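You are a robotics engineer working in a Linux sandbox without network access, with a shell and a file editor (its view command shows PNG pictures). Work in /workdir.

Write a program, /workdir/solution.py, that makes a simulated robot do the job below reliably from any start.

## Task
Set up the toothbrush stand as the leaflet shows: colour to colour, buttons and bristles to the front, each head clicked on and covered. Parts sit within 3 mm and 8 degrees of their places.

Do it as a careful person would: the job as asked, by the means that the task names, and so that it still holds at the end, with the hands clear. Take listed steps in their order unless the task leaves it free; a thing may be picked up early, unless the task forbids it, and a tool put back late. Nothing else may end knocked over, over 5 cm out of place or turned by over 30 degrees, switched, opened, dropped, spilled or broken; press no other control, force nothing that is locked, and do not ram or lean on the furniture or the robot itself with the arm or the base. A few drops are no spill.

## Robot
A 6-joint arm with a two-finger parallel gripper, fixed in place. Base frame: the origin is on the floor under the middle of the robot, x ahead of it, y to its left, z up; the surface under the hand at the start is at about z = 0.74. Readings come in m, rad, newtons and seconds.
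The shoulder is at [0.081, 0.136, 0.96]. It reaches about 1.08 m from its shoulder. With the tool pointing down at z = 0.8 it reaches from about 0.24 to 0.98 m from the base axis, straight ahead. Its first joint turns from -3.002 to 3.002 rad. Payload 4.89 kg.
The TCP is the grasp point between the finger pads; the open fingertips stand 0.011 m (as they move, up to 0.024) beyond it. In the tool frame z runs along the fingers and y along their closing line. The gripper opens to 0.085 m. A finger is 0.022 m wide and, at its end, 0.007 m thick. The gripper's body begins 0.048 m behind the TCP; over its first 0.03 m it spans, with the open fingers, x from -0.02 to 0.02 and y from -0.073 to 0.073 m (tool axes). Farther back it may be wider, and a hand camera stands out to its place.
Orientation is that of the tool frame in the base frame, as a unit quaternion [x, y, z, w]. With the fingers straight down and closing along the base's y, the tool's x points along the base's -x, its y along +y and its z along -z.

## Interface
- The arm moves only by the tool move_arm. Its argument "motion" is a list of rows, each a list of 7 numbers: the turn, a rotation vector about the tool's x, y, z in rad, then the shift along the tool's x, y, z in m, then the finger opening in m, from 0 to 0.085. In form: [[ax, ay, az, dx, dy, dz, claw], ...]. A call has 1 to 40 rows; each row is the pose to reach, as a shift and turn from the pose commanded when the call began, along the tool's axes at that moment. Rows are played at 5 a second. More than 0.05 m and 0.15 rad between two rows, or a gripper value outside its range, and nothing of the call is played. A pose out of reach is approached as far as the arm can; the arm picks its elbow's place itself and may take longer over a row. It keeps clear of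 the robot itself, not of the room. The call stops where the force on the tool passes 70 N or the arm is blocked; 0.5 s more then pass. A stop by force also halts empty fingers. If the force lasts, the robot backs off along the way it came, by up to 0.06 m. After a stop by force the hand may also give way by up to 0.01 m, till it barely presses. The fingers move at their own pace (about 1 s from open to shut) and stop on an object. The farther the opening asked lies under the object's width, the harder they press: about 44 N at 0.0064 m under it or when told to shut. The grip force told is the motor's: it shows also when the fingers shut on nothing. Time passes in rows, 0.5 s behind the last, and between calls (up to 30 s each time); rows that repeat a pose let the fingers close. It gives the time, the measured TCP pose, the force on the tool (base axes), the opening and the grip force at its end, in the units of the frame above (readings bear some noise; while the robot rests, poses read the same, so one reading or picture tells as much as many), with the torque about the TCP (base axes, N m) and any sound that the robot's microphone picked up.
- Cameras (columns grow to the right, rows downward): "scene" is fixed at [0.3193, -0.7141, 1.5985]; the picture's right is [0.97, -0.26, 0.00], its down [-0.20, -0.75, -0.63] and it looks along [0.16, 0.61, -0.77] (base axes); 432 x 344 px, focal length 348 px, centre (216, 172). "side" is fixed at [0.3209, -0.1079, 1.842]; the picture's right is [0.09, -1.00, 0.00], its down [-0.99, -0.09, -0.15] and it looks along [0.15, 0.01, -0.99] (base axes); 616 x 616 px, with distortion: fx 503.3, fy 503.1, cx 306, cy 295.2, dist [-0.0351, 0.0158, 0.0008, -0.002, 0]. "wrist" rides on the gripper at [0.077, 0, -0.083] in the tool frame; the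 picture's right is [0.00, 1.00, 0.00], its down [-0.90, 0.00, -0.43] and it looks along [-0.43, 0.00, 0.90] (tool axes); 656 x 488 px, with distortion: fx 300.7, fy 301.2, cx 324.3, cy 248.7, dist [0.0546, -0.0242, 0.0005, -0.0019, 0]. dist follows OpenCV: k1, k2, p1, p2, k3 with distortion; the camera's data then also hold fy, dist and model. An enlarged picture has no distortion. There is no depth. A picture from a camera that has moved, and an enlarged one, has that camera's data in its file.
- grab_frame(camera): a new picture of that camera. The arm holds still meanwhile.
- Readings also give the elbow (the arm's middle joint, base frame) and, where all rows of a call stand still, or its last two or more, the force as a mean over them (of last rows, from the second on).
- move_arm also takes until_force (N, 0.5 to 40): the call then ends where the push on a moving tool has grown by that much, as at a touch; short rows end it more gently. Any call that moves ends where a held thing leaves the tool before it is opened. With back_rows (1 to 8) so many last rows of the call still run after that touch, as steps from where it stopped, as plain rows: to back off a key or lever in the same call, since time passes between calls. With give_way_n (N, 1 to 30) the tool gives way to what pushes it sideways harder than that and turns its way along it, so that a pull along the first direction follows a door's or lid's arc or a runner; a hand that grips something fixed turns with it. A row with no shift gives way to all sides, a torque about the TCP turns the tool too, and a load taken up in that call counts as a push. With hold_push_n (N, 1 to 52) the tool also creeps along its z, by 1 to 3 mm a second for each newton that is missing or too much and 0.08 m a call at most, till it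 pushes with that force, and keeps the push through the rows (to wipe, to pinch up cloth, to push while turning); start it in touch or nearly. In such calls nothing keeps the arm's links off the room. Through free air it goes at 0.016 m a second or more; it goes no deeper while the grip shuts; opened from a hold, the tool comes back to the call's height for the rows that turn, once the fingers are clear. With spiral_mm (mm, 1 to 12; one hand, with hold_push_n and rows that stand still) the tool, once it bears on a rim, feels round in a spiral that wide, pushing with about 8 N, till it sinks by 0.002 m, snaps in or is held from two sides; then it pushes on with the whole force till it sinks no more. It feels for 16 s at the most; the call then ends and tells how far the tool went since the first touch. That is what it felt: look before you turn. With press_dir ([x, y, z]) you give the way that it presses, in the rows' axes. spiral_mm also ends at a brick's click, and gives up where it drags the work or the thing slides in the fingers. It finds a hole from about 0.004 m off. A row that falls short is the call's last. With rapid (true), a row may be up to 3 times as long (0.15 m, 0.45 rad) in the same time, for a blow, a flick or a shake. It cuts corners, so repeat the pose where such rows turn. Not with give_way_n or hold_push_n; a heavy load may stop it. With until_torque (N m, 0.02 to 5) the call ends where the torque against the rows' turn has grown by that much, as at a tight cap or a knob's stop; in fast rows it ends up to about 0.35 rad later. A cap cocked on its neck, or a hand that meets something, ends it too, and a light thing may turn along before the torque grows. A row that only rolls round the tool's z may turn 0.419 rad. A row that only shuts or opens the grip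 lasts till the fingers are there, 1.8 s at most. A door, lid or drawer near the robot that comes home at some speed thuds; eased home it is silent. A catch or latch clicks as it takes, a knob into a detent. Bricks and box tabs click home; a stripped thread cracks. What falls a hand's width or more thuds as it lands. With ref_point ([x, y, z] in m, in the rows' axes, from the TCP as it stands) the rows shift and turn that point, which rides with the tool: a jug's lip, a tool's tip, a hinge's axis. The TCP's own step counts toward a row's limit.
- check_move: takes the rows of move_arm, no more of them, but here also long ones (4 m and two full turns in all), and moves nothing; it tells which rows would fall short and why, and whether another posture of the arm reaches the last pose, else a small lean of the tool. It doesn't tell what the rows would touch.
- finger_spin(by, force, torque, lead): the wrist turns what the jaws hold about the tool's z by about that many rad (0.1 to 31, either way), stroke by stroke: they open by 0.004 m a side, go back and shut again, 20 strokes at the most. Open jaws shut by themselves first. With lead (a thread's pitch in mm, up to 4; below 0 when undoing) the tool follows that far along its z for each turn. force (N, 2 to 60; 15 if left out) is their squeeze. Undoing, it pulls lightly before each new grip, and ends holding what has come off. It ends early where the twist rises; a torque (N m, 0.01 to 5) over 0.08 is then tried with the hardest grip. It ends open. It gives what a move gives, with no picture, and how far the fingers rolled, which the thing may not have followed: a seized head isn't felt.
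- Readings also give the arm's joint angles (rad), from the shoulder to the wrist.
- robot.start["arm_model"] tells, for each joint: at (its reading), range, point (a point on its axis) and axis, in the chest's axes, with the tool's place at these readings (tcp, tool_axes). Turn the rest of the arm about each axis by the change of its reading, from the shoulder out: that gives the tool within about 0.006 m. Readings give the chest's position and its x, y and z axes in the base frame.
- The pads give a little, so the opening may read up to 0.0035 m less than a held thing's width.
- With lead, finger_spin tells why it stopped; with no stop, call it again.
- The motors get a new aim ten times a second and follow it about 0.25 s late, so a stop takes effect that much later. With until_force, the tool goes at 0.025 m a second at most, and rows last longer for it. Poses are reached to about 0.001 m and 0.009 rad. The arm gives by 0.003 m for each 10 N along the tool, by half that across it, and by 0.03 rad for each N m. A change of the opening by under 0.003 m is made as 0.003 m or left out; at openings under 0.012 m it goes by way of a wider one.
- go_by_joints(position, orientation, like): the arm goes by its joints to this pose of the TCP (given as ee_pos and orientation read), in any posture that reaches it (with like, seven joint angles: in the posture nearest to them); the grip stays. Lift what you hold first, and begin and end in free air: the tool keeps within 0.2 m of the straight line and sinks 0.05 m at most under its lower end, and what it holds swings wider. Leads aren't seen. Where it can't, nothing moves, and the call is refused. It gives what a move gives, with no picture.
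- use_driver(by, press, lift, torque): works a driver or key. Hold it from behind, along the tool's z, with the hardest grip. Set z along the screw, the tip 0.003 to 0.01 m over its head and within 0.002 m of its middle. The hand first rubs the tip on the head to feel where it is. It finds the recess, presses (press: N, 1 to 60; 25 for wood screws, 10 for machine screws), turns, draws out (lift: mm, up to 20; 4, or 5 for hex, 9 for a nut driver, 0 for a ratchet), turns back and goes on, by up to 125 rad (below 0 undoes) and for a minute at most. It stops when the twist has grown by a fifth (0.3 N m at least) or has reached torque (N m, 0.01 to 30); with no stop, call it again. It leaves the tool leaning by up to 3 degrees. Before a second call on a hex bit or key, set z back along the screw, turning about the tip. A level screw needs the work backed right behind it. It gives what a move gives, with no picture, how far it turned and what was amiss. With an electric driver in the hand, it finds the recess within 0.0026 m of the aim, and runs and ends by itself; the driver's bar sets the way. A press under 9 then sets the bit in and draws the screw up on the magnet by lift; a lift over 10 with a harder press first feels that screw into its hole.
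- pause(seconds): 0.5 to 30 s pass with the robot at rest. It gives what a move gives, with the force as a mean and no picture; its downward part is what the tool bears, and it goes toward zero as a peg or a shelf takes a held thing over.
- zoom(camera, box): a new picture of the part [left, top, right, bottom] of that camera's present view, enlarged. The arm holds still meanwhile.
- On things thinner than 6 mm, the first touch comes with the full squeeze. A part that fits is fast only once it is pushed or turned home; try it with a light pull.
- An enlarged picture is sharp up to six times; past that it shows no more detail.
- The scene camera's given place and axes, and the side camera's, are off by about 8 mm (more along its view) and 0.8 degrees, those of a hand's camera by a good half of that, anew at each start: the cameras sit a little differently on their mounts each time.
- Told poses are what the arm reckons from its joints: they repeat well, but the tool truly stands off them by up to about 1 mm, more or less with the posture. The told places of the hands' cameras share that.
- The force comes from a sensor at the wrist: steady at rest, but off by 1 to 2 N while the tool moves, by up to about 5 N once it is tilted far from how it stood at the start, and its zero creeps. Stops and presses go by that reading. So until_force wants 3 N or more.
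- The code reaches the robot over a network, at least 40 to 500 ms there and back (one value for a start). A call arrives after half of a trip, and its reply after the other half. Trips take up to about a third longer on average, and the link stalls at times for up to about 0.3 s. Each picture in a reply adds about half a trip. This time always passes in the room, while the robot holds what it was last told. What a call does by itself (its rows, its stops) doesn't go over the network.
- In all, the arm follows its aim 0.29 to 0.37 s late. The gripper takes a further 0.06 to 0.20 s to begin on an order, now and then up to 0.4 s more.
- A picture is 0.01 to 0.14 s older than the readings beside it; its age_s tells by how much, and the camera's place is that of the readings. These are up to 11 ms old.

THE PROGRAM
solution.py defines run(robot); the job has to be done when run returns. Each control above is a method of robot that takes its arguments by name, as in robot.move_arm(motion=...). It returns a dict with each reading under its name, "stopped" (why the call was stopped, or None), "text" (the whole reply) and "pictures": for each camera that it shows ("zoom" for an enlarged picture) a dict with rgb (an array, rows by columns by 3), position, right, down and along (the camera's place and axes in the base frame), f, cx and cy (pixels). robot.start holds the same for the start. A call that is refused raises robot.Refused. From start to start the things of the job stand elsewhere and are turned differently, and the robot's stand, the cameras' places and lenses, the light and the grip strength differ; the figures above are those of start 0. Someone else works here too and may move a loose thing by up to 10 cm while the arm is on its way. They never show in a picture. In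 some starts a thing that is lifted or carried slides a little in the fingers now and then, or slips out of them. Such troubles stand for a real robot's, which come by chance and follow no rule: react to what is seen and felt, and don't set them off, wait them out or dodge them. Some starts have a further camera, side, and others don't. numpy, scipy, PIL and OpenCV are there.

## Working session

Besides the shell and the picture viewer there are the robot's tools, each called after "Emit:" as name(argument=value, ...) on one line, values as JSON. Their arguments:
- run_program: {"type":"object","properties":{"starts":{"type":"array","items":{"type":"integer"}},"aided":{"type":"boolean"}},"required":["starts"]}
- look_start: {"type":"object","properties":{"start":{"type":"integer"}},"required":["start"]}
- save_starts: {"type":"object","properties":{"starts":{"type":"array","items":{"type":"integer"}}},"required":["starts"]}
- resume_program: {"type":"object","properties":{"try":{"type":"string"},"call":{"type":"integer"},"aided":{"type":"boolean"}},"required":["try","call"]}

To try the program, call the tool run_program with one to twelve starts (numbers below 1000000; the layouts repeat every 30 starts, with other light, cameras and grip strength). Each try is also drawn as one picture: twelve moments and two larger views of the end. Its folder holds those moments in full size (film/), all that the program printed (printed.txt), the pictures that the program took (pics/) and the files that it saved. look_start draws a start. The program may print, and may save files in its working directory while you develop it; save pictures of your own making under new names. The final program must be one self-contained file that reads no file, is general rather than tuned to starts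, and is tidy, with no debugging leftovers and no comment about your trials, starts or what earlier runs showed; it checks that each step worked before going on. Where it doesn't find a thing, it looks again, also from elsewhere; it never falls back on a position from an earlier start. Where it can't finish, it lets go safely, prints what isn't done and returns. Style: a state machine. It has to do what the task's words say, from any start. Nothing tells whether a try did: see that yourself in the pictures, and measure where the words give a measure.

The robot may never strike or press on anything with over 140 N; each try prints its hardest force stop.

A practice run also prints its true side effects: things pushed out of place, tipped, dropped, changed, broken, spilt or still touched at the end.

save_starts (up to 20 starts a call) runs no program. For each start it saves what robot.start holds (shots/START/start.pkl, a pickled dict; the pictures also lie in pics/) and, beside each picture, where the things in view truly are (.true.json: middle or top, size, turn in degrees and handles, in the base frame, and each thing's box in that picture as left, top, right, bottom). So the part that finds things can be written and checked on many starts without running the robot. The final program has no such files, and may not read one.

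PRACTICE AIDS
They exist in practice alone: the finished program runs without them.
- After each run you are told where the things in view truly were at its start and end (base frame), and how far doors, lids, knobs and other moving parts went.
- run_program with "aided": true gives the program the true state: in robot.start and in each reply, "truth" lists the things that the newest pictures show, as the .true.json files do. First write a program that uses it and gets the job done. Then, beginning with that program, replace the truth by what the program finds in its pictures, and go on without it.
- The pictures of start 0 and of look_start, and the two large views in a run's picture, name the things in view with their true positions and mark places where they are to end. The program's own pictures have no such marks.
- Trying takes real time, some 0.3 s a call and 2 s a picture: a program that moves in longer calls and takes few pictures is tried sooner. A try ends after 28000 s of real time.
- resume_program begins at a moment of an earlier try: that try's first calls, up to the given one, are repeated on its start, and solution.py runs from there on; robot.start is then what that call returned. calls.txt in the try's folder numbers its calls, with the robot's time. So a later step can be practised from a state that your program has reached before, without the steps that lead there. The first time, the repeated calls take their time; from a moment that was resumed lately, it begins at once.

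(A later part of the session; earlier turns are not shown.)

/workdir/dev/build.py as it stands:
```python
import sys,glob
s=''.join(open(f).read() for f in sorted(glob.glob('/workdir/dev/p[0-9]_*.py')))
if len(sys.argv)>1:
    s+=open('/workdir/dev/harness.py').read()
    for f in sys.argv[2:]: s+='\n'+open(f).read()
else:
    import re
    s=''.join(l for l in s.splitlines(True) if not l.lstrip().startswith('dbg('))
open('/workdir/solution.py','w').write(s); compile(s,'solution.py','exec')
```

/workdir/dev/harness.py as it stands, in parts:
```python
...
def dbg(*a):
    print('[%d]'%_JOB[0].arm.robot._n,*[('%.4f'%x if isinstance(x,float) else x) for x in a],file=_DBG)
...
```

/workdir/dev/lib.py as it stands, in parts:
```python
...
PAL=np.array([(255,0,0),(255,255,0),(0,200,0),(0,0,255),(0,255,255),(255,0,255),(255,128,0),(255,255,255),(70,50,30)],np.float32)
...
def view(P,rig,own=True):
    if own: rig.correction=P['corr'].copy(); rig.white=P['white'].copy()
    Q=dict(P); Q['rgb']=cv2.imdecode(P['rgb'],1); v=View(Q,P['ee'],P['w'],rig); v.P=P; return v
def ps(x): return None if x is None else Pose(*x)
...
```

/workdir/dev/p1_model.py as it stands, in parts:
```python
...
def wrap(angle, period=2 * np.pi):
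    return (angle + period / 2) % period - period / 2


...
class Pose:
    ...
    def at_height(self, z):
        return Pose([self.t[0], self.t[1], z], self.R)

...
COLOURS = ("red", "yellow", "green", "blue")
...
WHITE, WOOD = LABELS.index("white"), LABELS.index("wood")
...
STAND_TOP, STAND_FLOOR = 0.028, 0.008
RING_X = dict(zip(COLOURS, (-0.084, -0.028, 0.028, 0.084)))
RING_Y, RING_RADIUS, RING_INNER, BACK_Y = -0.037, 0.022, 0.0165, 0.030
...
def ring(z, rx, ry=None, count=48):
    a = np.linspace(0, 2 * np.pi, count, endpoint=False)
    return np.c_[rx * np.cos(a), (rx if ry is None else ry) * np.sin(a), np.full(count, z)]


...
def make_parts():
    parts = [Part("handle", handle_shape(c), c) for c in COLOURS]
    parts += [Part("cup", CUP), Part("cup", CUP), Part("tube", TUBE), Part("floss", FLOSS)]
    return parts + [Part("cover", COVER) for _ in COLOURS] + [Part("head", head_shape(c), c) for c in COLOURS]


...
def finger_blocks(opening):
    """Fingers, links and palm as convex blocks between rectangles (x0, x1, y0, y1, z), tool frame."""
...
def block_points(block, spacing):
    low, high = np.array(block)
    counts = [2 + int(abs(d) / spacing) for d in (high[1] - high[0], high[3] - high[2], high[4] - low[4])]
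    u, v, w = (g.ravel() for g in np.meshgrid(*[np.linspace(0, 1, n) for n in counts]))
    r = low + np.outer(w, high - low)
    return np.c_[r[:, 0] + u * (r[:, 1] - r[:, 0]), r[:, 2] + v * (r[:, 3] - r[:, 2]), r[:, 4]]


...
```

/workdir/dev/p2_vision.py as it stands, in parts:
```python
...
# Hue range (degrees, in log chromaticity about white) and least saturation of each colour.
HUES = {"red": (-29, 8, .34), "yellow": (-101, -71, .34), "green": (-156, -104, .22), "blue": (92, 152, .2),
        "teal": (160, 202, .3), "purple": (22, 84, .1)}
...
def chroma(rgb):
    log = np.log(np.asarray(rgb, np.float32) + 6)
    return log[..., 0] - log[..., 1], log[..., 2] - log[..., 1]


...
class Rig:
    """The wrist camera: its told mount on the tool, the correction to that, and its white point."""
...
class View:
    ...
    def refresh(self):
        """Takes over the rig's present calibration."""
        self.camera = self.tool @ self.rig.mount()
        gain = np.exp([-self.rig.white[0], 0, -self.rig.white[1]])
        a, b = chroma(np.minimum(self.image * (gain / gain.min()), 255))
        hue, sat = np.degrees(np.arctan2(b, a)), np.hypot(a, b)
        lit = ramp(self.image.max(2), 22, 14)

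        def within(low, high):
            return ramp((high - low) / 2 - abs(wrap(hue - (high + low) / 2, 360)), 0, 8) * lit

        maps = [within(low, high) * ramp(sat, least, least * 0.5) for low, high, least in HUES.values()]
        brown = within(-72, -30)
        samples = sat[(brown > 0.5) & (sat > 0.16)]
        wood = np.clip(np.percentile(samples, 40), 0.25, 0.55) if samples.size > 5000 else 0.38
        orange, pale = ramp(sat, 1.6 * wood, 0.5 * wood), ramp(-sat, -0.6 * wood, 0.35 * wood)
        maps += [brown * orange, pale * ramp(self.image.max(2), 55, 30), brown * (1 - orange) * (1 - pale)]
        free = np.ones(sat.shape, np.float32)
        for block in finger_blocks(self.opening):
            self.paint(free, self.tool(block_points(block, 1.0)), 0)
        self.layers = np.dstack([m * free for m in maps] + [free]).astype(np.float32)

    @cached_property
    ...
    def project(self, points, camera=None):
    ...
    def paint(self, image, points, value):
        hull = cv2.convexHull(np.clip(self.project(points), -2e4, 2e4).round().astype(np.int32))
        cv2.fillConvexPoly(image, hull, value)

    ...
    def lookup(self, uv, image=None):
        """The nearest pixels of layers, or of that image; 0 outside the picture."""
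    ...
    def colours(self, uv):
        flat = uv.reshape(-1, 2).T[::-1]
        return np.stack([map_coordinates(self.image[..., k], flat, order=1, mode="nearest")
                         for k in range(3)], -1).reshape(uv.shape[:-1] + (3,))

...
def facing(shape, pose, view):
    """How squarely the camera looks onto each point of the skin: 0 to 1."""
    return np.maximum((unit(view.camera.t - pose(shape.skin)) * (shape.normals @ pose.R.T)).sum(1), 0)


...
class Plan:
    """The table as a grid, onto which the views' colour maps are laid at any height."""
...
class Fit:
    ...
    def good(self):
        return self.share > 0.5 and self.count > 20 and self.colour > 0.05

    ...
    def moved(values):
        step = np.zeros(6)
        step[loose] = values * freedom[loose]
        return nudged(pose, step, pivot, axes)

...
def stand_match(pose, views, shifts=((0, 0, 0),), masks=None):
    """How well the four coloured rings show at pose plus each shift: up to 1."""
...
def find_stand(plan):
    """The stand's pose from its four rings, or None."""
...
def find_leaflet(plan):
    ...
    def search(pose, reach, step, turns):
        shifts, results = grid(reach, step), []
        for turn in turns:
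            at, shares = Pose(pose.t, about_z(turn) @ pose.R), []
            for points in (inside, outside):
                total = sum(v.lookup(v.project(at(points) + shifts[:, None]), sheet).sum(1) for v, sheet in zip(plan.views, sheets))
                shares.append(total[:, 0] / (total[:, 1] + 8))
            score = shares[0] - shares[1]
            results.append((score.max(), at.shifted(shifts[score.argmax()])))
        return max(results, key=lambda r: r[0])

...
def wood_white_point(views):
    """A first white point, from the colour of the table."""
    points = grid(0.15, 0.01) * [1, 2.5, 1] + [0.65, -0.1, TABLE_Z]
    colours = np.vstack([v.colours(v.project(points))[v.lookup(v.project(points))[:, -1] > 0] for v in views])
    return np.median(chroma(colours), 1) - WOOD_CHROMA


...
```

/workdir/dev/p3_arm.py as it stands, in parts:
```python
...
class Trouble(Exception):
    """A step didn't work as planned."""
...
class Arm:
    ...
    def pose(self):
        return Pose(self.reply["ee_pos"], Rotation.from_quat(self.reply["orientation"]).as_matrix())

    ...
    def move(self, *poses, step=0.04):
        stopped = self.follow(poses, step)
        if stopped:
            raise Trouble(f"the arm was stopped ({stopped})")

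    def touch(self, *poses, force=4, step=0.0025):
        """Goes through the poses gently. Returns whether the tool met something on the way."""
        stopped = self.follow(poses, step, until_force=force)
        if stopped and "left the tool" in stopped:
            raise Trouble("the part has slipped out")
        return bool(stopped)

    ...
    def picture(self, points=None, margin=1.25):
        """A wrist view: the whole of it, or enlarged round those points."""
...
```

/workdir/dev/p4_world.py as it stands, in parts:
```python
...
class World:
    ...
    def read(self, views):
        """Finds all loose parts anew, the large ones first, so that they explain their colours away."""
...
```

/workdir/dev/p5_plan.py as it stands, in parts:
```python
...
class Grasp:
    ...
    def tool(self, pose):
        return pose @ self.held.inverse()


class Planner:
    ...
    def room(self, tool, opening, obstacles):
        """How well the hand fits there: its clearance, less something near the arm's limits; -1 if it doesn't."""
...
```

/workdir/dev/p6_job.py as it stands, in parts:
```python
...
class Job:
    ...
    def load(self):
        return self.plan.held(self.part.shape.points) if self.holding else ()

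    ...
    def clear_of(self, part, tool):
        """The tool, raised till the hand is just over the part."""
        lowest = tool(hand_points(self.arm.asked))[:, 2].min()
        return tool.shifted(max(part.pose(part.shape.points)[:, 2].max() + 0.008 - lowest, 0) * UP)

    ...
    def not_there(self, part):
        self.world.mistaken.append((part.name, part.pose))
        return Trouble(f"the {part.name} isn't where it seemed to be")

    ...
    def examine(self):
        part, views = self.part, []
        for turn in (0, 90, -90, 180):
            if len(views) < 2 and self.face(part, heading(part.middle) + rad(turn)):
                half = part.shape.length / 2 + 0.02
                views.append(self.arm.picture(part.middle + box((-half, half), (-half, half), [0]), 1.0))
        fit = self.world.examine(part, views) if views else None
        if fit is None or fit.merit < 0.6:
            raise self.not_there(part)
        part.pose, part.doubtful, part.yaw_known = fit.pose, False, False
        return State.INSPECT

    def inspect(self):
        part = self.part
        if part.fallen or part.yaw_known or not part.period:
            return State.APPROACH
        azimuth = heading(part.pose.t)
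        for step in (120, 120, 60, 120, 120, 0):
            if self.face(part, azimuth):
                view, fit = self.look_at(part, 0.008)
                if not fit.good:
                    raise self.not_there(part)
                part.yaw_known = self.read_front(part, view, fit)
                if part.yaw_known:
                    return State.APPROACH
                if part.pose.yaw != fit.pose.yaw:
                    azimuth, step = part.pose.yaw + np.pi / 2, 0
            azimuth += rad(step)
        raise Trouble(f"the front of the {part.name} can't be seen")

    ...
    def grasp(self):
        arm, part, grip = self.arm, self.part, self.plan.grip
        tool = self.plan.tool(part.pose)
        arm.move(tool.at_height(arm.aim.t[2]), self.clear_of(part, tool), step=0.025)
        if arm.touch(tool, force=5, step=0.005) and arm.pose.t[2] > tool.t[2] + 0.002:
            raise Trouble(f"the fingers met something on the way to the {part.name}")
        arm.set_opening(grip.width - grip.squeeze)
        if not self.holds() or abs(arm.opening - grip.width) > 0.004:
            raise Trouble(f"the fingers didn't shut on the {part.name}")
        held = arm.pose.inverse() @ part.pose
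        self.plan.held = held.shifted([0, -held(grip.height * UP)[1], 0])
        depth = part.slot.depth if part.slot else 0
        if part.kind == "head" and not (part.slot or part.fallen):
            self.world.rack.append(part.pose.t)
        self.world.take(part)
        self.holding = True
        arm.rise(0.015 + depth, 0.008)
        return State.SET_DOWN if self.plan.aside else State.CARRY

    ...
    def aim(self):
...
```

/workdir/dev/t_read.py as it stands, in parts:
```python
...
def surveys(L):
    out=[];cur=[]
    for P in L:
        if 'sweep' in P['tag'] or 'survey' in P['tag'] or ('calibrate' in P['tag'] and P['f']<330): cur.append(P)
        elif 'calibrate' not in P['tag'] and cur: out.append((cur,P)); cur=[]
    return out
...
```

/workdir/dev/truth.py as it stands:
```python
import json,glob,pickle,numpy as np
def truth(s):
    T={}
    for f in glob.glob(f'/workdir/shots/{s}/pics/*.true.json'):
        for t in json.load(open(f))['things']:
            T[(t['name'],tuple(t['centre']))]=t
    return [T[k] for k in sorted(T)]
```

```bash
cd /workdir && cat > dev/t_stats.py <<'EOF'
import sys,glob,re,collections,numpy as np
S=collections.defaultdict(list); tw=[]
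for pat in sys.argv[1:]:
  for f in sorted(glob.glob(f'/workdir/runs/{pat}*/dbg.txt')):
    run=f.split('/')[-2]; state=None; yaw=None
    for l in open(f):
        m=re.search(r'== (\w+) (.*) t ',l)
        if m: state=m.group(1)
        m=re.search(r'held (?:\w+ )?(\w+) \|',l)
        if m:
            sh=re.findall(r'share ([\d.]+) (\d+)',l); k=max(sh,key=lambda s:float(s[0])); S['held',m.group(1)].append((float(k[0]),int(k[1]),run,l[:6]))
        m=re.search(r'locate (?:\w+ )?(\w+) moved.*share ([\d.]+) (\d+) colour ([-\d.]+)',l)
        if m: S['locate '+state,m.group(1)].append((float(m.group(2)),int(m.group(3)),run,l[:6])); S['colour '+state,m.group(1)].append((float(m.group(4)),0,run,l[:6]))
        m=re.search(r'  stand \[.*\] \S+ ([\d.]+) (\d+)',l)
        if m: S['stand',''].append((float(m.group(1)),int(m.group(2)),run,l[:6]))
        m=re.search(r'stays\? ([\d.]+) (\d+)',l)
        if m: S['stays',''].append((float(m.group(1)),int(m.group(2)),run,l[:6]))
        m=re.search(r'there\? (?:\w+ )?(\w+) ([-\d.]+)',l)
        if m: S['there',m.group(1)].append((float(m.group(2)),0,run,l[:6]))
        m=re.search(r'front ([-\d.]+)',l)
        if m and state=='INSPECT': yaw=float(m.group(1))
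        m=re.search(r'plan ([\d.]+) .*az ([-\d.]+) tilt ([-\d.]+)',l)
        if m and yaw is not None: plan=(float(m.group(1)),round((float(m.group(2))-yaw)%360),round(float(m.group(3))))
        m=re.search(r'VERIFY (\w+) handle off .* angle ([\d.]+)',l)
        if m: tw.append((plan,round(float(m.group(2)),1)))
for k in sorted(S):
    v=sorted(S[k]); print(k,len(v),'median %.2f'%v[len(v)//2][0],'mincount',min(x[1] for x in v),[(round(a,2),b,c[:3]+c[9:],d.strip()) for a,b,c,d in v[:3]])
T=collections.defaultdict(list)
for p,a in tw: T[p].append(a)
for p in sorted(T): print(p,T[p])
EOF
python3 dev/t_stats.py 019 022
```

```text
('colour AIM', 'handle') 79 median 0.44 mincount 0 [(0.2, 0, '02238', '[184]'), (0.3, 0, '02238', '[182]'), (0.31, 0, '02238', '[209]')]
('colour AIM', 'head') 76 median 0.57 mincount 0 [(0.12, 0, '02232', '[450]'), (0.16, 0, '02232', '[452]'), (0.42, 0, '01935', '[315]')]
('colour APPROACH', 'cover') 41 median 0.91 mincount 0 [(0.51, 0, '01930', '[316]'), (0.71, 0, '02232', '[412]'), (0.73, 0, '02241', '[317]')]
('colour APPROACH', 'cup') 22 median 0.65 mincount 0 [(0.54, 0, '01930', '[54]'), (0.58, 0, '02241', '[39]'), (0.59, 0, '02241', '[54]')]
('colour APPROACH', 'floss') 12 median 0.90 mincount 0 [(0.56, 0, '02232', '[92]'), (0.79, 0, '01930', '[69]'), (0.81, 0, '01935', '[69]')]
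('colour APPROACH', 'handle') 47 median 0.72 mincount 0 [(0.37, 0, '01930', '[104]'), (0.37, 0, '02238', '[104]'), (0.44, 0, '02241', '[140]')]
('colour APPROACH', 'head') 40 median 0.81 mincount 0 [(0.58, 0, '01930', '[226]'), (0.6, 0, '01931', '[251]'), (0.62, 0, '01930', '[176]')]
('colour APPROACH', 'tube') 11 median 0.70 mincount 0 [(0.18, 0, '02246', '[89]'), (0.2, 0, '02236', '[86]'), (0.51, 0, '02232', '[109]')]
('colour INSPECT', 'handle') 50 median 0.74 mincount 0 [(0.56, 0, '02246', '[140]'), (0.56, 0, '01930', '[137]'), (0.58, 0, '02238', '[100]')]
('colour INSPECT', 'head') 46 median 0.94 mincount 0 [(0.17, 0, '01931', '[275]'), (0.17, 0, '01931', '[248]'), (0.34, 0, '01931', '[217]')]
('colour INSPECT', 'tube') 11 median 1.00 mincount 0 [(0.64, 0, '02232', '[106]'), (0.72, 0, '02238', '[83]'), (0.75, 0, '01930', '[83]')]
('colour VERIFY', 'cover') 40 median 0.88 mincount 0 [(0.19, 0, '02232', '[456]'), (0.31, 0, '02232', '[424]'), (0.59, 0, '01930', '[298]')]
('colour VERIFY', 'cup') 22 median 0.40 mincount 0 [(0.14, 0, '02238', '[51]'), (0.17, 0, '02238', '[66]'), (0.18, 0, '02236', '[51]')]
('colour VERIFY', 'floss') 11 median 0.77 mincount 0 [(0.33, 0, '01937', '[82]'), (0.5, 0, '02238', '[81]'), (0.61, 0, '02236', '[81]')]
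('colour VERIFY', 'handle') 47 median 0.58 mincount 0 [(0.34, 0, '02238', '[117]'), (0.42, 0, '01930', '[117]'), (0.46, 0, '02236', '[118]')]
('colour VERIFY', 'head') 40 median 0.57 mincount 0 [(0.41, 0, '01935', '[282]'), (0.42, 0, '01935', '[251]'), (0.48, 0, '01931', '[244]')]
('colour VERIFY', 'tube') 11 median 0.49 mincount 0 [(0.22, 0, '02246', '[101]'), (0.4, 0, '01930', '[98]'), (0.42, 0, '01931', '[98]')]
('held', 'cover') 76 median 0.94 mincount 71 [(0.82, 71, '02246', '[317]'), (0.87, 76, '02234', '[321]'), (0.87, 76, '02234', '[336]')]
('held', 'cup') 44 median 0.79 mincount 168 [(0.69, 168, '02232', '[47]'), (0.72, 175, '02232', '[45]'), (0.73, 175, '02232', '[60]')]
('held', 'floss') 23 median 0.94 mincount 128 [(0.86, 128, '02232', '[98]'), (0.87, 129, '02241', '[75]'), (0.9, 133, '02241', '[77]')]
('held', 'handle') 89 median 0.77 mincount 67 [(0.47, 67, '02232', '[230]'), (0.57, 81, '02232', '[269]'), (0.64, 97, '02232', '[135]')]
('held', 'head') 79 median 0.91 mincount 60 [(0.73, 60, '02241', '[209]'), (0.73, 61, '02232', '[358]'), (0.77, 61, '02238', '[234]')]
('held', 'tube') 22 median 0.80 mincount 68 [(0.66, 68, '02246', '[97]'), (0.7, 76, '02238', '[92]'), (0.73, 73, '02246', '[95]')]
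('locate AIM', 'handle') 79 median 0.75 mincount 66 [(0.56, 66, '02232', '[360]'), (0.65, 71, '02232', '[383]'), (0.67, 80, '02241', '[209]')]
('locate AIM', 'head') 76 median 0.85 mincount 52 [(0.68, 63, '02232', '[405]'), (0.68, 64, '02241', '[323]'), (0.73, 73, '02246', '[332]')]
('locate APPROACH', 'cover') 41 median 0.91 mincount 106 [(0.86, 111, '01931', '[350]'), (0.87, 106, '02246', '[281]'), (0.88, 107, '02236', '[279]')]
('locate APPROACH', 'cup') 22 median 0.88 mincount 259 [(0.81, 259, '02242', '[54]'), (0.82, 260, '02241', '[54]'), (0.82, 264, '02232', '[54]')]
('locate APPROACH', 'floss') 12 median 0.92 mincount 157 [(0.84, 157, '01935', '[69]'), (0.87, 170, '02241', '[69]'), (0.87, 163, '01937', '[69]')]
('locate APPROACH', 'handle') 47 median 0.80 mincount 79 [(0.57, 79, '02246', '[163]'), (0.65, 119, '02241', '[140]'), (0.7, 124, '02241', '[122]')]
('locate APPROACH', 'head') 40 median 0.89 mincount 70 [(0.72, 76, '02238', '[201]'), (0.72, 77, '02246', '[231]'), (0.73, 78, '02246', '[181]')]
('locate APPROACH', 'tube') 11 median 0.83 mincount 57 [(0.57, 57, '02246', '[89]'), (0.82, 112, '01937', '[87]'), (0.83, 104, '02241', '[86]')]
('locate INSPECT', 'handle') 50 median 0.80 mincount 123 [(0.61, 123, '02246', '[158]'), (0.64, 129, '02232', '[218]'), (0.66, 132, '02241', '[137]')]
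('locate INSPECT', 'head') 46 median 0.96 mincount 63 [(0.83, 63, '02234', '[231]'), (0.84, 63, '02246', '[228]'), (0.85, 63, '02241', '[223]')]
('locate INSPECT', 'tube') 11 median 0.75 mincount 106 [(0.6, 106, '01931', '[83]'), (0.65, 116, '02236', '[83]'), (0.67, 120, '01935', '[83]')]
('locate VERIFY', 'cover') 40 median 0.95 mincount 110 [(0.87, 110, '02241', '[344]'), (0.89, 113, '02234', '[327]'), (0.89, 113, '02234', '[342]')]
('locate VERIFY', 'cup') 22 median 0.90 mincount 218 [(0.81, 218, '01930', '[51]'), (0.81, 220, '02241', '[66]'), (0.83, 223, '01930', '[66]')]
('locate VERIFY', 'floss') 11 median 0.89 mincount 125 [(0.86, 131, '02246', '[84]'), (0.88, 135, '02242', '[81]'), (0.88, 137, '02241', '[81]')]
('locate VERIFY', 'handle') 47 median 0.71 mincount 80 [(0.49, 80, '02232', '[140]'), (0.49, 80, '02232', '[160]'), (0.53, 86, '02232', '[293]')]
('locate VERIFY', 'head') 40 median 0.86 mincount 82 [(0.77, 82, '02241', '[276]'), (0.79, 83, '02246', '[201]'), (0.79, 84, '02241', '[196]')]
('locate VERIFY', 'tube') 11 median 0.74 mincount 54 [(0.65, 54, '02246', '[101]'), (0.68, 54, '02238', '[98]'), (0.71, 72, '02241', '[98]')]
('stand', '') 176 median 1.00 mincount 43 [(0.81, 116, '02232', '[286]'), (0.82, 132, '02232', '[210]'), (0.84, 173, '02232', '[135]')]
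('stays', '') 6 median 0.68 mincount 500 [(0.55, 639, '02232', '[89]'), (0.58, 585, '02232', '[191]'), (0.59, 500, '02232', '[251]')]
('there', 'cover') 248 median 0.87 mincount 0 [(0.19, 0, '02234', '[283]'), (0.21, 0, '02234', '[203]'), (0.22, 0, '02238', '[253]')]
('there', 'cup') 116 median 0.62 mincount 0 [(0.2, 0, '02241', '[365]'), (0.22, 0, '02238', '[85]'), (0.22, 0, '02238', '[103]')]
('there', 'floss') 27 median 0.81 mincount 0 [(0.31, 0, '02238', '[278]'), (0.47, 0, '02232', '[91]'), (0.48, 0, '02242', '[275]')]
('there', 'handle') 173 median 0.69 mincount 0 [(0.39, 0, '01931', '[119]'), (0.44, 0, '02238', '[103]'), (0.47, 0, '02238', '[85]')]
('there', 'head') 143 median 0.74 mincount 0 [(0.28, 0, '02232', '[91]'), (0.28, 0, '01931', '[250]'), (0.41, 0, '01931', '[193]')]
('there', 'tube') 18 median 0.65 mincount 0 [(0.45, 0, '02232', '[375]'), (0.48, 0, '02232', '[323]'), (0.5, 0, '01937', '[86]')]
(0.114, 6, 0) [0.2]
(0.114, 55, 0) [0.9, 0.8]
(0.114, 55, 15) [0.4, 0.8, 0.9, 0.1, 4.4, 0.6, 0.6, 1.1, 0.2, 3.9]
(0.114, 70, 0) [0.1, 0.1, 0.2]
(0.114, 74, 0) [1.0]
(0.114, 90, 0) [5.3, 5.4]
(0.114, 110, 0) [0.9, 0.5]
(0.114, 125, 0) [0.1, 1.1]
(0.114, 125, 15) [4.2, 0.1, 0.3, 0.3, 0.8, 1.0, 0.8, 1.1, 0.4, 0.4, 0.1]
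(0.1265, 45, 0) [0.3, 0.2, 1.6, 0.7, 0.5]
(0.1265, 135, 0) [0.4, 0.3, 0.0, 0.0]
```

```bash
cd /workdir && grep -n "layers" dev/p[0-9]_*.py dev/lib.py dev/t_*.py dev/ov.py | cut -c1-190
```

```text
dev/p2_vision.py:41:    """A wrist picture with the tool's pose. layers holds one map for each label and, last, one
dev/p2_vision.py:74:        self.layers = np.dstack([m * free for m in maps] + [free]).astype(np.float32)
dev/p2_vision.py:105:        free = self.layers[..., -1].copy()
dev/p2_vision.py:111:        """The nearest pixels of layers, or of that image; 0 outside the picture."""
dev/p2_vision.py:112:        image = self.layers if image is None else image
dev/p2_vision.py:183:        free = view.layers[..., -1] if masks is None else masks[index]
dev/p2_vision.py:377:            free = view.layers[..., -1] if masks is None else masks[index]
dev/p2_vision.py:420:    tool, mask = view.tool, view.layers[..., -1]
dev/p2_vision.py:470:        free = view.layers[..., -1] if masks is None else masks[index]
dev/p2_vision.py:531:    sheets = [v.layers[..., [WHITE, -1]] for v in plan.views]
dev/p2_vision.py:544:        free = view.layers[..., -1] if masks is None else masks[index]
dev/p4_world.py:212:        masks = [v.layers[..., -1] for v in plan.views]
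dev/lib.py:7:def show(v): return np.clip(v.layers[...,:9]@PAL,0,255).astype(np.uint8)[...,::-1].copy()
dev/t_survey.py:6:def show(v): return np.clip(v.layers[...,:8]@PAL+(1-v.layers[...,8:])*v.image*0.8+40*(1-v.layers[...,8:]),0,255).astype(np.uint8)[...,::-1]
```

```bash
cd /workdir && cat dev/t_read.py dev/t_stand.py dev/ov.py | head -120
```

```text
from lib import *
import lib,multiprocessing as mp
def surveys(L):
    out=[];cur=[]
    for P in L:
        if 'sweep' in P['tag'] or 'survey' in P['tag'] or ('calibrate' in P['tag'] and P['f']<330): cur.append(P)
        elif 'calibrate' not in P['tag'] and cur: out.append((cur,P)); cur=[]
    return out
def world_at(st,P):
    w=World(); w.stand=ps(P['stand'])
    for p,x,s in zip(w.parts,P['poses'],P['slots']):
        if s is not None: p.pose=ps(x); p.yaw_known=True; p.slot=w.slots[s]; p.slot.part=p
    return w
def alltruth(Ps,layout):
    T={}
    for P in Ps:
        for t in P.get('truth') or []: T[t['name'],tuple(np.round(t['centre'],2))]=t
    return list(T.values()) or truth(layout)
def one(run):
    st,L=load(run); rig=Rig(st); out=[]
    for k,(Ps,nxt) in enumerate(surveys(L)[:NS]):
        rig.correction,rig.white=nxt['corr'].copy(),nxt['white'].copy()
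        V=[view(P,rig,False) for P in Ps]; w=world_at(st,nxt); T=alltruth(Ps,int(run.split('start')[1])%30)
        lib.__dict__['dbg']=lambda *a:None
        G={}; og=w.guesses
        def g(part,*a):
            r=og(part,*a); G[part.name]=sorted(G.get(part.name,[])+r,key=lambda x:-x[0]); return r
        w.guesses=g; t0=time.time(); w.read(V); s=''
        for name,gs in G.items():
            p=next(p for p in w.parts if p.name==name); t=truth_of(p,T); n=sum(q.name==name and q.slot is None for q in w.parts)
            ok=[sc for sc,po in gs if len(t) and np.linalg.norm(t[:,:2]-po(p.shape.middle)[:2],axis=1).min()<.012]
            bad=[(round(sc,2),tuple(po.t[:2].round(2).tolist())) for sc,po in gs if not(len(t) and np.linalg.norm(t[:,:2]-po(p.shape.middle)[:2],axis=1).min()<.012)]
            wrong=[q for q in w.parts if q.name==name and q.slot is None and (q.pose is None or not len(t) or np.linalg.norm(t[:,:2]-q.pose(q.shape.middle)[:2],axis=1).min()>.012)]
            if wrong or min(ok[:n]+[1])<.5 or bad and bad[0][0]>min(ok[:n]+[1])-.2: s+=' | %s%s ok%s bad%s'%('**' if wrong else '',name,np.round(ok,2),bad[:2])
        out.append('%s/%d %.0fs%s'%(run,k,time.time()-t0,s))
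    return '\n'.join(out)
NS=1
if __name__=='__main__':
    if sys.argv[1].isdigit(): NS=int(sys.argv.pop(1))
    with mp.Pool(2) as p: print('\n'.join(p.map(one,sys.argv[1:])))
from t_read import *
for run in sys.argv[1:]:
    st,L=load(run); rig=Rig(st)
    for k,(Ps,nxt) in enumerate(surveys(L)):
        if k==0: continue
        rig.correction,rig.white=nxt['corr'].copy(),nxt['white'].copy()
        V=[view(P,rig,False) for P in Ps]; w=world_at(st,nxt)
        print(run,k,len(V),len(w.placed),w.stand_stays(V)); s0=w.stand
        f=find_stand(Plan(V,w.table)); print('  find',f and ((f.t-s0.t)*1000,np.degrees(f.yaw-s0.yaw)))
        for d in ([.003,0,0],[0,.008,0],[.056,0,0]):
            w.move_stand(s0.shifted(d)); print('  shifted',d,w.stand_stays(V))
from lib import *
import types
def setup(st,P):
    job=Job(types.SimpleNamespace(start=st)); w=job.world; v=view(P,job.arm.rig); w.stand=ps(P['stand']); w.leaflet=ps(P['leaflet'])
    for p,x,s in zip(w.parts,P['poses'],P['slots']):
        p.pose=ps(x); p.yaw_known=True
        if s is not None: p.slot=w.slots[s]; p.slot.part=p
    job.part=None if P['part'] is None else w.parts[P['part']]
    return job,v
def drawfit(im,v,fit):
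    for _,p,uv,n,tol in fit.edges:
        e=((v.project(fit.pose(p))-uv)*n).sum(1)/tol
        for u,k in zip(v.project(fit.pose(p)),e): cv2.circle(im,tuple(int(x) for x in np.rint(u*16)),14,(0,255,0) if abs(k)<1.5 else (0,0,255),-1,cv2.LINE_AA,4)
def overlay(st,P):
    job,v=setup(st,P); im=raw(P); p=job.part
    if p is not None and P['f']>330:
        if P['held'] is not None:
            job.plan=Grasp(GRIPS[p.kind][0],ps(P['held'])); job.arm.reply=dict(ee_pos=v.tool.t,orientation=Rotation.from_matrix(v.tool.R).as_quat()); f=job.fit_held(v)
        else:
            if 'inspect' in P['tag']: p.yaw_known=False
            f=job.world.locate(p,v,.008)
        pts,_=part_edges(p.shape)(f.pose,v); draw(im,v,f.pose(pts),(255,0,0)); drawfit(im,v,f)
    cv2.putText(im,'%d %s'%(P['call'],P['tag'][:24]),(4,18),0,.6,(0,0,0),2); return im
if __name__=='__main__':
    ims=[]
    for a in sys.argv[3:]:
        run,calls=a.split(':'); st,L=load(run); ims+=[overlay(st,min(L,key=lambda P:abs(P['call']-int(c)))) for c in calls.split(',')]
    mont(ims,'/tmp/m.png',int(sys.argv[1]),float(sys.argv[2]))
```

```bash
cd /workdir && python3 - <<'EOF'
import re
p='dev/p2_vision.py'; s=open(p).read()
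s=s.replace('''    """A wrist picture with the tool's pose. layers holds one map for each label and, last, one
    that is 1 where the hand doesn't hide the room."""''','''    """A wrist picture with the tool's pose.

    free is 1 where the hand doesn't hide the room; layers holds one map for each label and, last, free.
    """''')
s=s.replace('''        free = np.ones(sat.shape, np.float32)
        for block in finger_blocks(self.opening):
            self.paint(free, self.tool(block_points(block, 1.0)), 0)
        self.layers = np.dstack([m * free for m in maps] + [free]).astype(np.float32)
''','''        self.free = np.ones(sat.shape, np.float32)
        for block in finger_blocks(self.opening):
            self.paint(self.free, self.tool(block_points(block, 1.0)), 0)
        self.layers = np.dstack([np.rint(m * self.free * 255).astype(np.uint8) for m in maps + [self.free]])
''')
s=s.replace('''        """The nearest pixels of layers, or of that image; 0 outside the picture."""
        image = self.layers if image is None else image
        ij = np.rint(uv).astype(int)
        inside = ((ij >= 0) & (ij < self.size)).all(-1)
        ij = np.clip(ij, 0, self.size - 1)
''','''        """The nearest pixels of layers (0 to 1), or of that image; 0 outside the picture."""
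        image, gain = (self.layers, 1 / 255) if image is None else (image, 1)
        ij = np.rint(uv).astype(int)
        inside = ((ij >= 0) & (ij < self.size)).all(-1) * np.float32(gain)
        ij = np.clip(ij, 0, self.size - 1)
''')
s=s.replace("self.layers[..., -1].copy()","self.free.copy()").replace("view.layers[..., -1]","view.free")
s=s.replace('''                total = sum(v.lookup(v.project(at(points) + shifts[:, None]), sheet).sum(1) for v, sheet in zip(plan.views, sheets))
                shares.append(total[:, 0] / (total[:, 1] + 8))
''','''                total = sum(v.lookup(v.project(at(points) + shifts[:, None])).sum(1) for v in plan.views)
                shares.append(total[:, WHITE] / (total[:, -1] + 8))
''').replace("    sheets = [v.layers[..., [WHITE, -1]] for v in plan.views]\n","")
s=s.replace("return self.share > 0.5 and self.count > 20","return self.share > 0.4 and self.count > 20")
open(p,'w').write(s)
p='dev/p4_world.py'; s=open(p).read()
s=s.replace("v.layers[..., -1]","v.free")
open(p,'w').write(s)
p='dev/p6_job.py'; s=open(p).read()
s=s.replace('''        arm.move(tool.at_height(arm.aim.t[2]), self.clear_of(part, tool), step=0.025)
        if arm.touch(tool, force=5, step=0.005) and arm.pose.t[2] > tool.t[2] + 0.002:
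''','''        met = arm.touch(tool.at_height(arm.aim.t[2]), self.clear_of(part, tool), force=6, step=0.015)
        if met or arm.touch(tool, force=5, step=0.005) and arm.pose.t[2] > tool.t[2] + 0.002:
''')
open(p,'w').write(s)
s=open('dev/lib.py').read().replace("np.clip(v.layers[...,:9]@PAL,0,255)","np.clip(v.layers[...,:9]@PAL/255,0,255)"); open('dev/lib.py','w').write(s)
EOF
cd dev; /usr/bin/time -v python3 t_stand.py 022_start41 022_start32 2>&1 | grep -v "^\s\+[A-LN-Z]" | cut -c1-150;  python3 t_read.py 022_start32 022_start34 022_start36 022_start38 022_start41 022_start42 022_start46 | sed 's/| \*\*blue head[^|]*//' | cut -c1-300
```

```text
bash: line 172: /usr/bin/time: No such file or directory
022_start32/0 11s 
022_start34/0 9s 
022_start36/0 9s 
022_start38/0 10s 
022_start41/0 9s | yellow head ok[0.93 0.72] bad[(0.74, (0.64, -0.49)), (0.61, (0.64, -0.49))] 
022_start42/0 9s | floss ok[0.49] bad[(0.29, (0.88, -0.18))] 
022_start46/0 11s 
```

```bash
cd /workdir/dev; python3 t_stand.py 022_start41 022_start32 2>&1 | cut -c1-150; cat > t_hue.py <<'EOF'
from t_read import *
def hue_at(v,pts,w=None):
    uv=v.project(pts); ok=v.lookup(uv,v.free)>0
    if w is not None: ok&=w>.5
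    gain=np.exp([-v.rig.white[0],0,-v.rig.white[1]]); c=v.colours(uv[ok]); a,b=chroma(np.minimum(c*(gain/gain.min()),255))
    return np.c_[np.degrees(np.arctan2(b,a)),np.hypot(a,b),c.max(1)] if ok.any() else np.zeros((0,3))
for run in sys.argv[1:]:
    st,L=load(run); rig=Rig(st); Ps,nxt=surveys(L)[0]; rig.correction,rig.white=nxt['corr'].copy(),nxt['white'].copy()
    V=[view(P,rig,False) for P in Ps]; S=ps(nxt['stand']); parts=make_parts(); s=run+' w%s'%rig.white.round(2)
    for k,c in enumerate(COLOURS):
        r=np.vstack([hue_at(v,S(ring(STAND_TOP,.0193)+[RING_X[c],RING_Y,0])) for v in V[-4:]]); s+=' | %s %4.0f'%(c[0],np.median(r[:,0]))
        for i in (k,12+k):
            p=parts[i]; po=ps(nxt['poses'][i]); m=p.shape.labels==k
            r=np.vstack([hue_at(v,po(p.shape.skin[m]),facing(p.shape,po,v)[m]) for v in V]); r=r[r[:,1]>.2]
            s+=' %4.0f:%4.0f'%tuple(np.percentile(r[:,0],[25,75]))
    print(s)
EOF
python3 t_hue.py 022_start32 022_start34 022_start36 022_start38 022_start41 022_start42 022_start46 019_start30 019_start31 019_start35 019_start37 020_start33 020_start39 021_start40
```

```text
   stand stays? 0.8683834048640916 607 0.00020642777107633922
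022_start41 1 7 12 True
  find (array([-0.239,  0.265,  0.   ]), np.float64(0.3427046559653164))
   stand stays? 0.850974930362117 611 0.003156547149688439
  shifted [0.003, 0, 0] False
   stand stays? 0.43784530386740333 317 0.002224722664660566
  shifted [0, 0.008, 0] False
   stand stays? 0.16695059625212946 98 0.001142954993681376
  shifted [0.056, 0, 0] False
   stand stays? 0.5470890410958904 639 0.0004755888340930578
022_start32 1 7 2 True
  find (array([0.026, 0.159, 0.   ]), np.float64(0.12803450553016396))
   stand stays? 0.5542271562766866 649 0.003436822006388483
  shifted [0.003, 0, 0] False
   stand stays? 0.23654995730145176 277 0.0015965536456802095
  shifted [0, 0.008, 0] False
   stand stays? 0.15325994919559696 181 0.0022087182000584075
  shifted [0.056, 0, 0] False
   stand stays? 0.5803571428571429 585 0.001269828201250964
022_start32 2 7 5 True
  find (array([-0.623, -0.406,  0.   ]), np.float64(-0.2057251736033043))
   stand stays? 0.5828343313373253 584 0.00400251859784175
  shifted [0.003, 0, 0] False
   stand stays? 0.2336448598130841 225 0.0019257842174780339
  shifted [0, 0.008, 0] False
   stand stays? 0.14944834503510532 149 0.0018834201802379316
  shifted [0.056, 0, 0] False
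   stand stays? 0.5910165484633569 500 0.0013034371256654448
022_start32 3 7 6 True
  find (array([-0.514,  0.441,  0.   ]), np.float64(0.18935027137890784))
   stand stays? 0.592057761732852 492 0.0042650577293736214
  shifted [0.003, 0, 0] False
   stand stays? 0.2319526627218935 196 0.002395722435887664
  shifted [0, 0.008, 0] False
   stand stays? 0.13270142180094788 112 0.001332694250676676
  shifted [0.056, 0, 0] False
022_start32 w[ 0.08 -0.1 ] | r    5  -25:  -6  -12:  -2 | y  -77  -81: -77  -81: -77 | g -133 -138:-101 -145:-129 | b  118  101: 129  104: 118
022_start34 w[ 0.08 -0.09] | r    2  -12:  -2  -20:  -8 | y  -91  -83: -78  -82: -80 | g -139 -141:-119 -133:-115 | b  125  114: 129  114: 126
022_start36 w[ 0.08 -0.1 ] | r   -2  -10:   5  -20:  -7 | y  -90  -82: -74  -82: -79 | g -136 -137:-114 -136:-118 | b  122  108: 131  111: 124
022_start38 w[ 0.06 -0.02] | r   -0  -14:  -4  -15:  -6 | y  -86  -82: -80  -81: -78 | g -139 -134:-118 -132:-120 | b  123  110: 138  111: 125
022_start41 w[ 0.12 -0.12] | r   -2  -17:  -4  -25: -11 | y  -83  -84: -74  -82: -78 | g -133 -133:-115 -125:-105 | b  119  115: 132  103: 118
022_start42 w[ 0.05 -0.09] | r    3  -19:   2  -18:  -8 | y  -94  -88: -81  -83: -80 | g -137 -137:-119 -134:-122 | b  124  112: 132  118: 127
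022_start46 w[ 0.14 -0.14] | r    0  -12:  -2  -18: -10 | y  -88  -84: -75  -81: -78 | g -137 -139:-108 -130:-116 | b  122  106: 131  111: 122
019_start30 w[ 0.05 -0.04] | r   -1  -21:  -1   -4:   6 | y  -81  -83: -74  -82: -79 | g -139 -144:-121 -149: 102 | b  124  105: 130  114: 125
019_start31 w[ 0.09 -0.09] | r    0  -12:   2  -15:  -8 | y  -84  -82: -76  -82: -79 | g -138 -141:-128 -133:-119 | b  123  116: 131  115: 127
019_start35 w[ 0.11 -0.08] | r   -0  -17:  -3  -17:  -7 | y  -87  -83: -79  -82: -78 | g -138 -138:-115 -132:-114 | b  124  109: 132  108: 125
019_start37 w[ 0.11 -0.1 ] | r   -2  -20:  -3  -17:  -9 | y  -81  -83: -76  -82: -78 | g -140 -137:  -7 -131:-116 | b  127  112: 127  108: 123
020_start33 w[ 0.06 -0.06] | r    1  -15:  -1  -17:  -8 | y  -86  -84: -78  -83: -80 | g -140 -142:-116 -131: -64 | b  121  100: 129  -45: 127
020_start39 w[ 0.06 -0.1 ] | r    0  -16:  -4  -15:  -9 | y  -78  -83: -77  -82: -79 | g -138 -140:-119 -132:-122 | b  119  118: 132  109: 124
021_start40 w[ 0.09 -0.1 ] | r    5  -16:  -5  -21:  -9 | y  -90  -89: -79  -83: -80 | g -138 -136:-113 -139:-110 | b  125  117: 133  113: 127
```

```bash
cd /workdir && python3 - <<'EOF'
p='dev/p2_vision.py'; s=open(p).read()
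s=s.replace('"yellow": (-101, -71, .34), "green": (-156, -104, .22)','"yellow": (-96, -71, .34), "green": (-156, -98, .22)')
open(p,'w').write(s)
p='dev/p6_job.py'; s=open(p).read()
s=s.replace('''        raise Trouble(f"the front of the {part.name} can't be seen")''','''        raise self.not_there(part)''')
s=s.replace('''        return Trouble(f"the {part.name} isn't where it seemed to be")''','''        return Trouble(f"the {part.name} can't be made out where it seemed to be")''')
open(p,'w').write(s)
EOF
cd dev; cat > t_find.py <<'EOF'
from t_read import *
def f(run):
    st,L=load(run); rig=Rig(st); Ps,nxt=surveys(L)[0]; V=[view(P,rig) for P in Ps[:7]]
    rig.correction=np.zeros(6); rig.white=wood_white_point(V); [v.refresh() for v in V]
    s=find_stand(Plan(V,.74)); S=ps(nxt['stand'])
    return run,s and ((s.t-S.t)*1000,round(np.degrees(wrap(s.yaw-S.yaw)),1),stand_match(s,V).round(2))
with mp.Pool(2) as p:
    for r in p.map(f,sys.argv[1:]): print(*r)
EOF
R="022_start32 022_start34 022_start36 022_start38 022_start41 022_start42 022_start46 019_start30 019_start31 019_start35 019_start37 020_start33 020_start39 021_start40"; python3 t_find.py $R; python3 t_read.py $R | sed 's/| \*\*blue head[^|]*//' | cut -c1-300
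```

```text
022_start32 (array([ 0.627, -3.949,  0.513]), np.float64(-0.2), array([0.78]))
022_start34 (array([-4.142, -3.74 ,  0.271]), np.float64(-0.5), array([0.73]))
022_start36 (array([6.707, 1.56 , 0.287]), np.float64(-1.4), array([0.42]))
022_start38 (array([ 2.131,  7.303, -0.419]), np.float64(0.3), array([0.42]))
022_start41 (array([3.492, 2.837, 0.523]), np.float64(0.7), array([0.61]))
022_start42 (array([ 4.659,  7.918, -0.338]), np.float64(1.0), array([0.34]))
022_start46 (array([ 3.666, -0.553,  0.153]), np.float64(-0.4), array([0.59]))
019_start30 (array([-0.006,  2.444,  0.087]), np.float64(-0.7), array([0.82]))
019_start31 (array([-1.341, -2.922, -0.141]), np.float64(-1.1), array([0.93]))
019_start35 (array([-10.037,  -3.673,   0.097]), np.float64(0.0), array([0.57]))
019_start37 (array([ 5.257, -3.71 , -0.42 ]), np.float64(0.2), array([0.72]))
020_start33 (array([ 4.79 , -1.656, -0.056]), np.float64(0.8), array([0.55]))
020_start39 (array([-0.306,  1.01 , -0.314]), np.float64(1.1), array([0.45]))
021_start40 (array([ 1.145,  1.798, -0.045]), np.float64(-0.1), array([0.85]))
022_start32/0 11s 
022_start34/0 9s 
022_start36/0 10s 
022_start38/0 11s 
022_start41/0 9s 
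022_start42/0 10s | floss ok[0.49] bad[(0.29, (0.88, -0.18))] 
022_start46/0 10s 
019_start30/0 11s | floss ok[0.43] bad[(0.22, (0.64, -0.05))]
019_start31/0 10s 
019_start35/0 9s 
019_start37/0 9s 
020_start33/0 10s 
020_start39/0 9s 
021_start40/0 10s 
```

```bash
cd /workdir && python3 dev/build.py debug; (nohup sh -c 'for i in $(seq 200); do free -m | sed -n 2p; sleep 5; done' > /tmp/mem.txt 2>&1 &)
```

```text
(no output)
```

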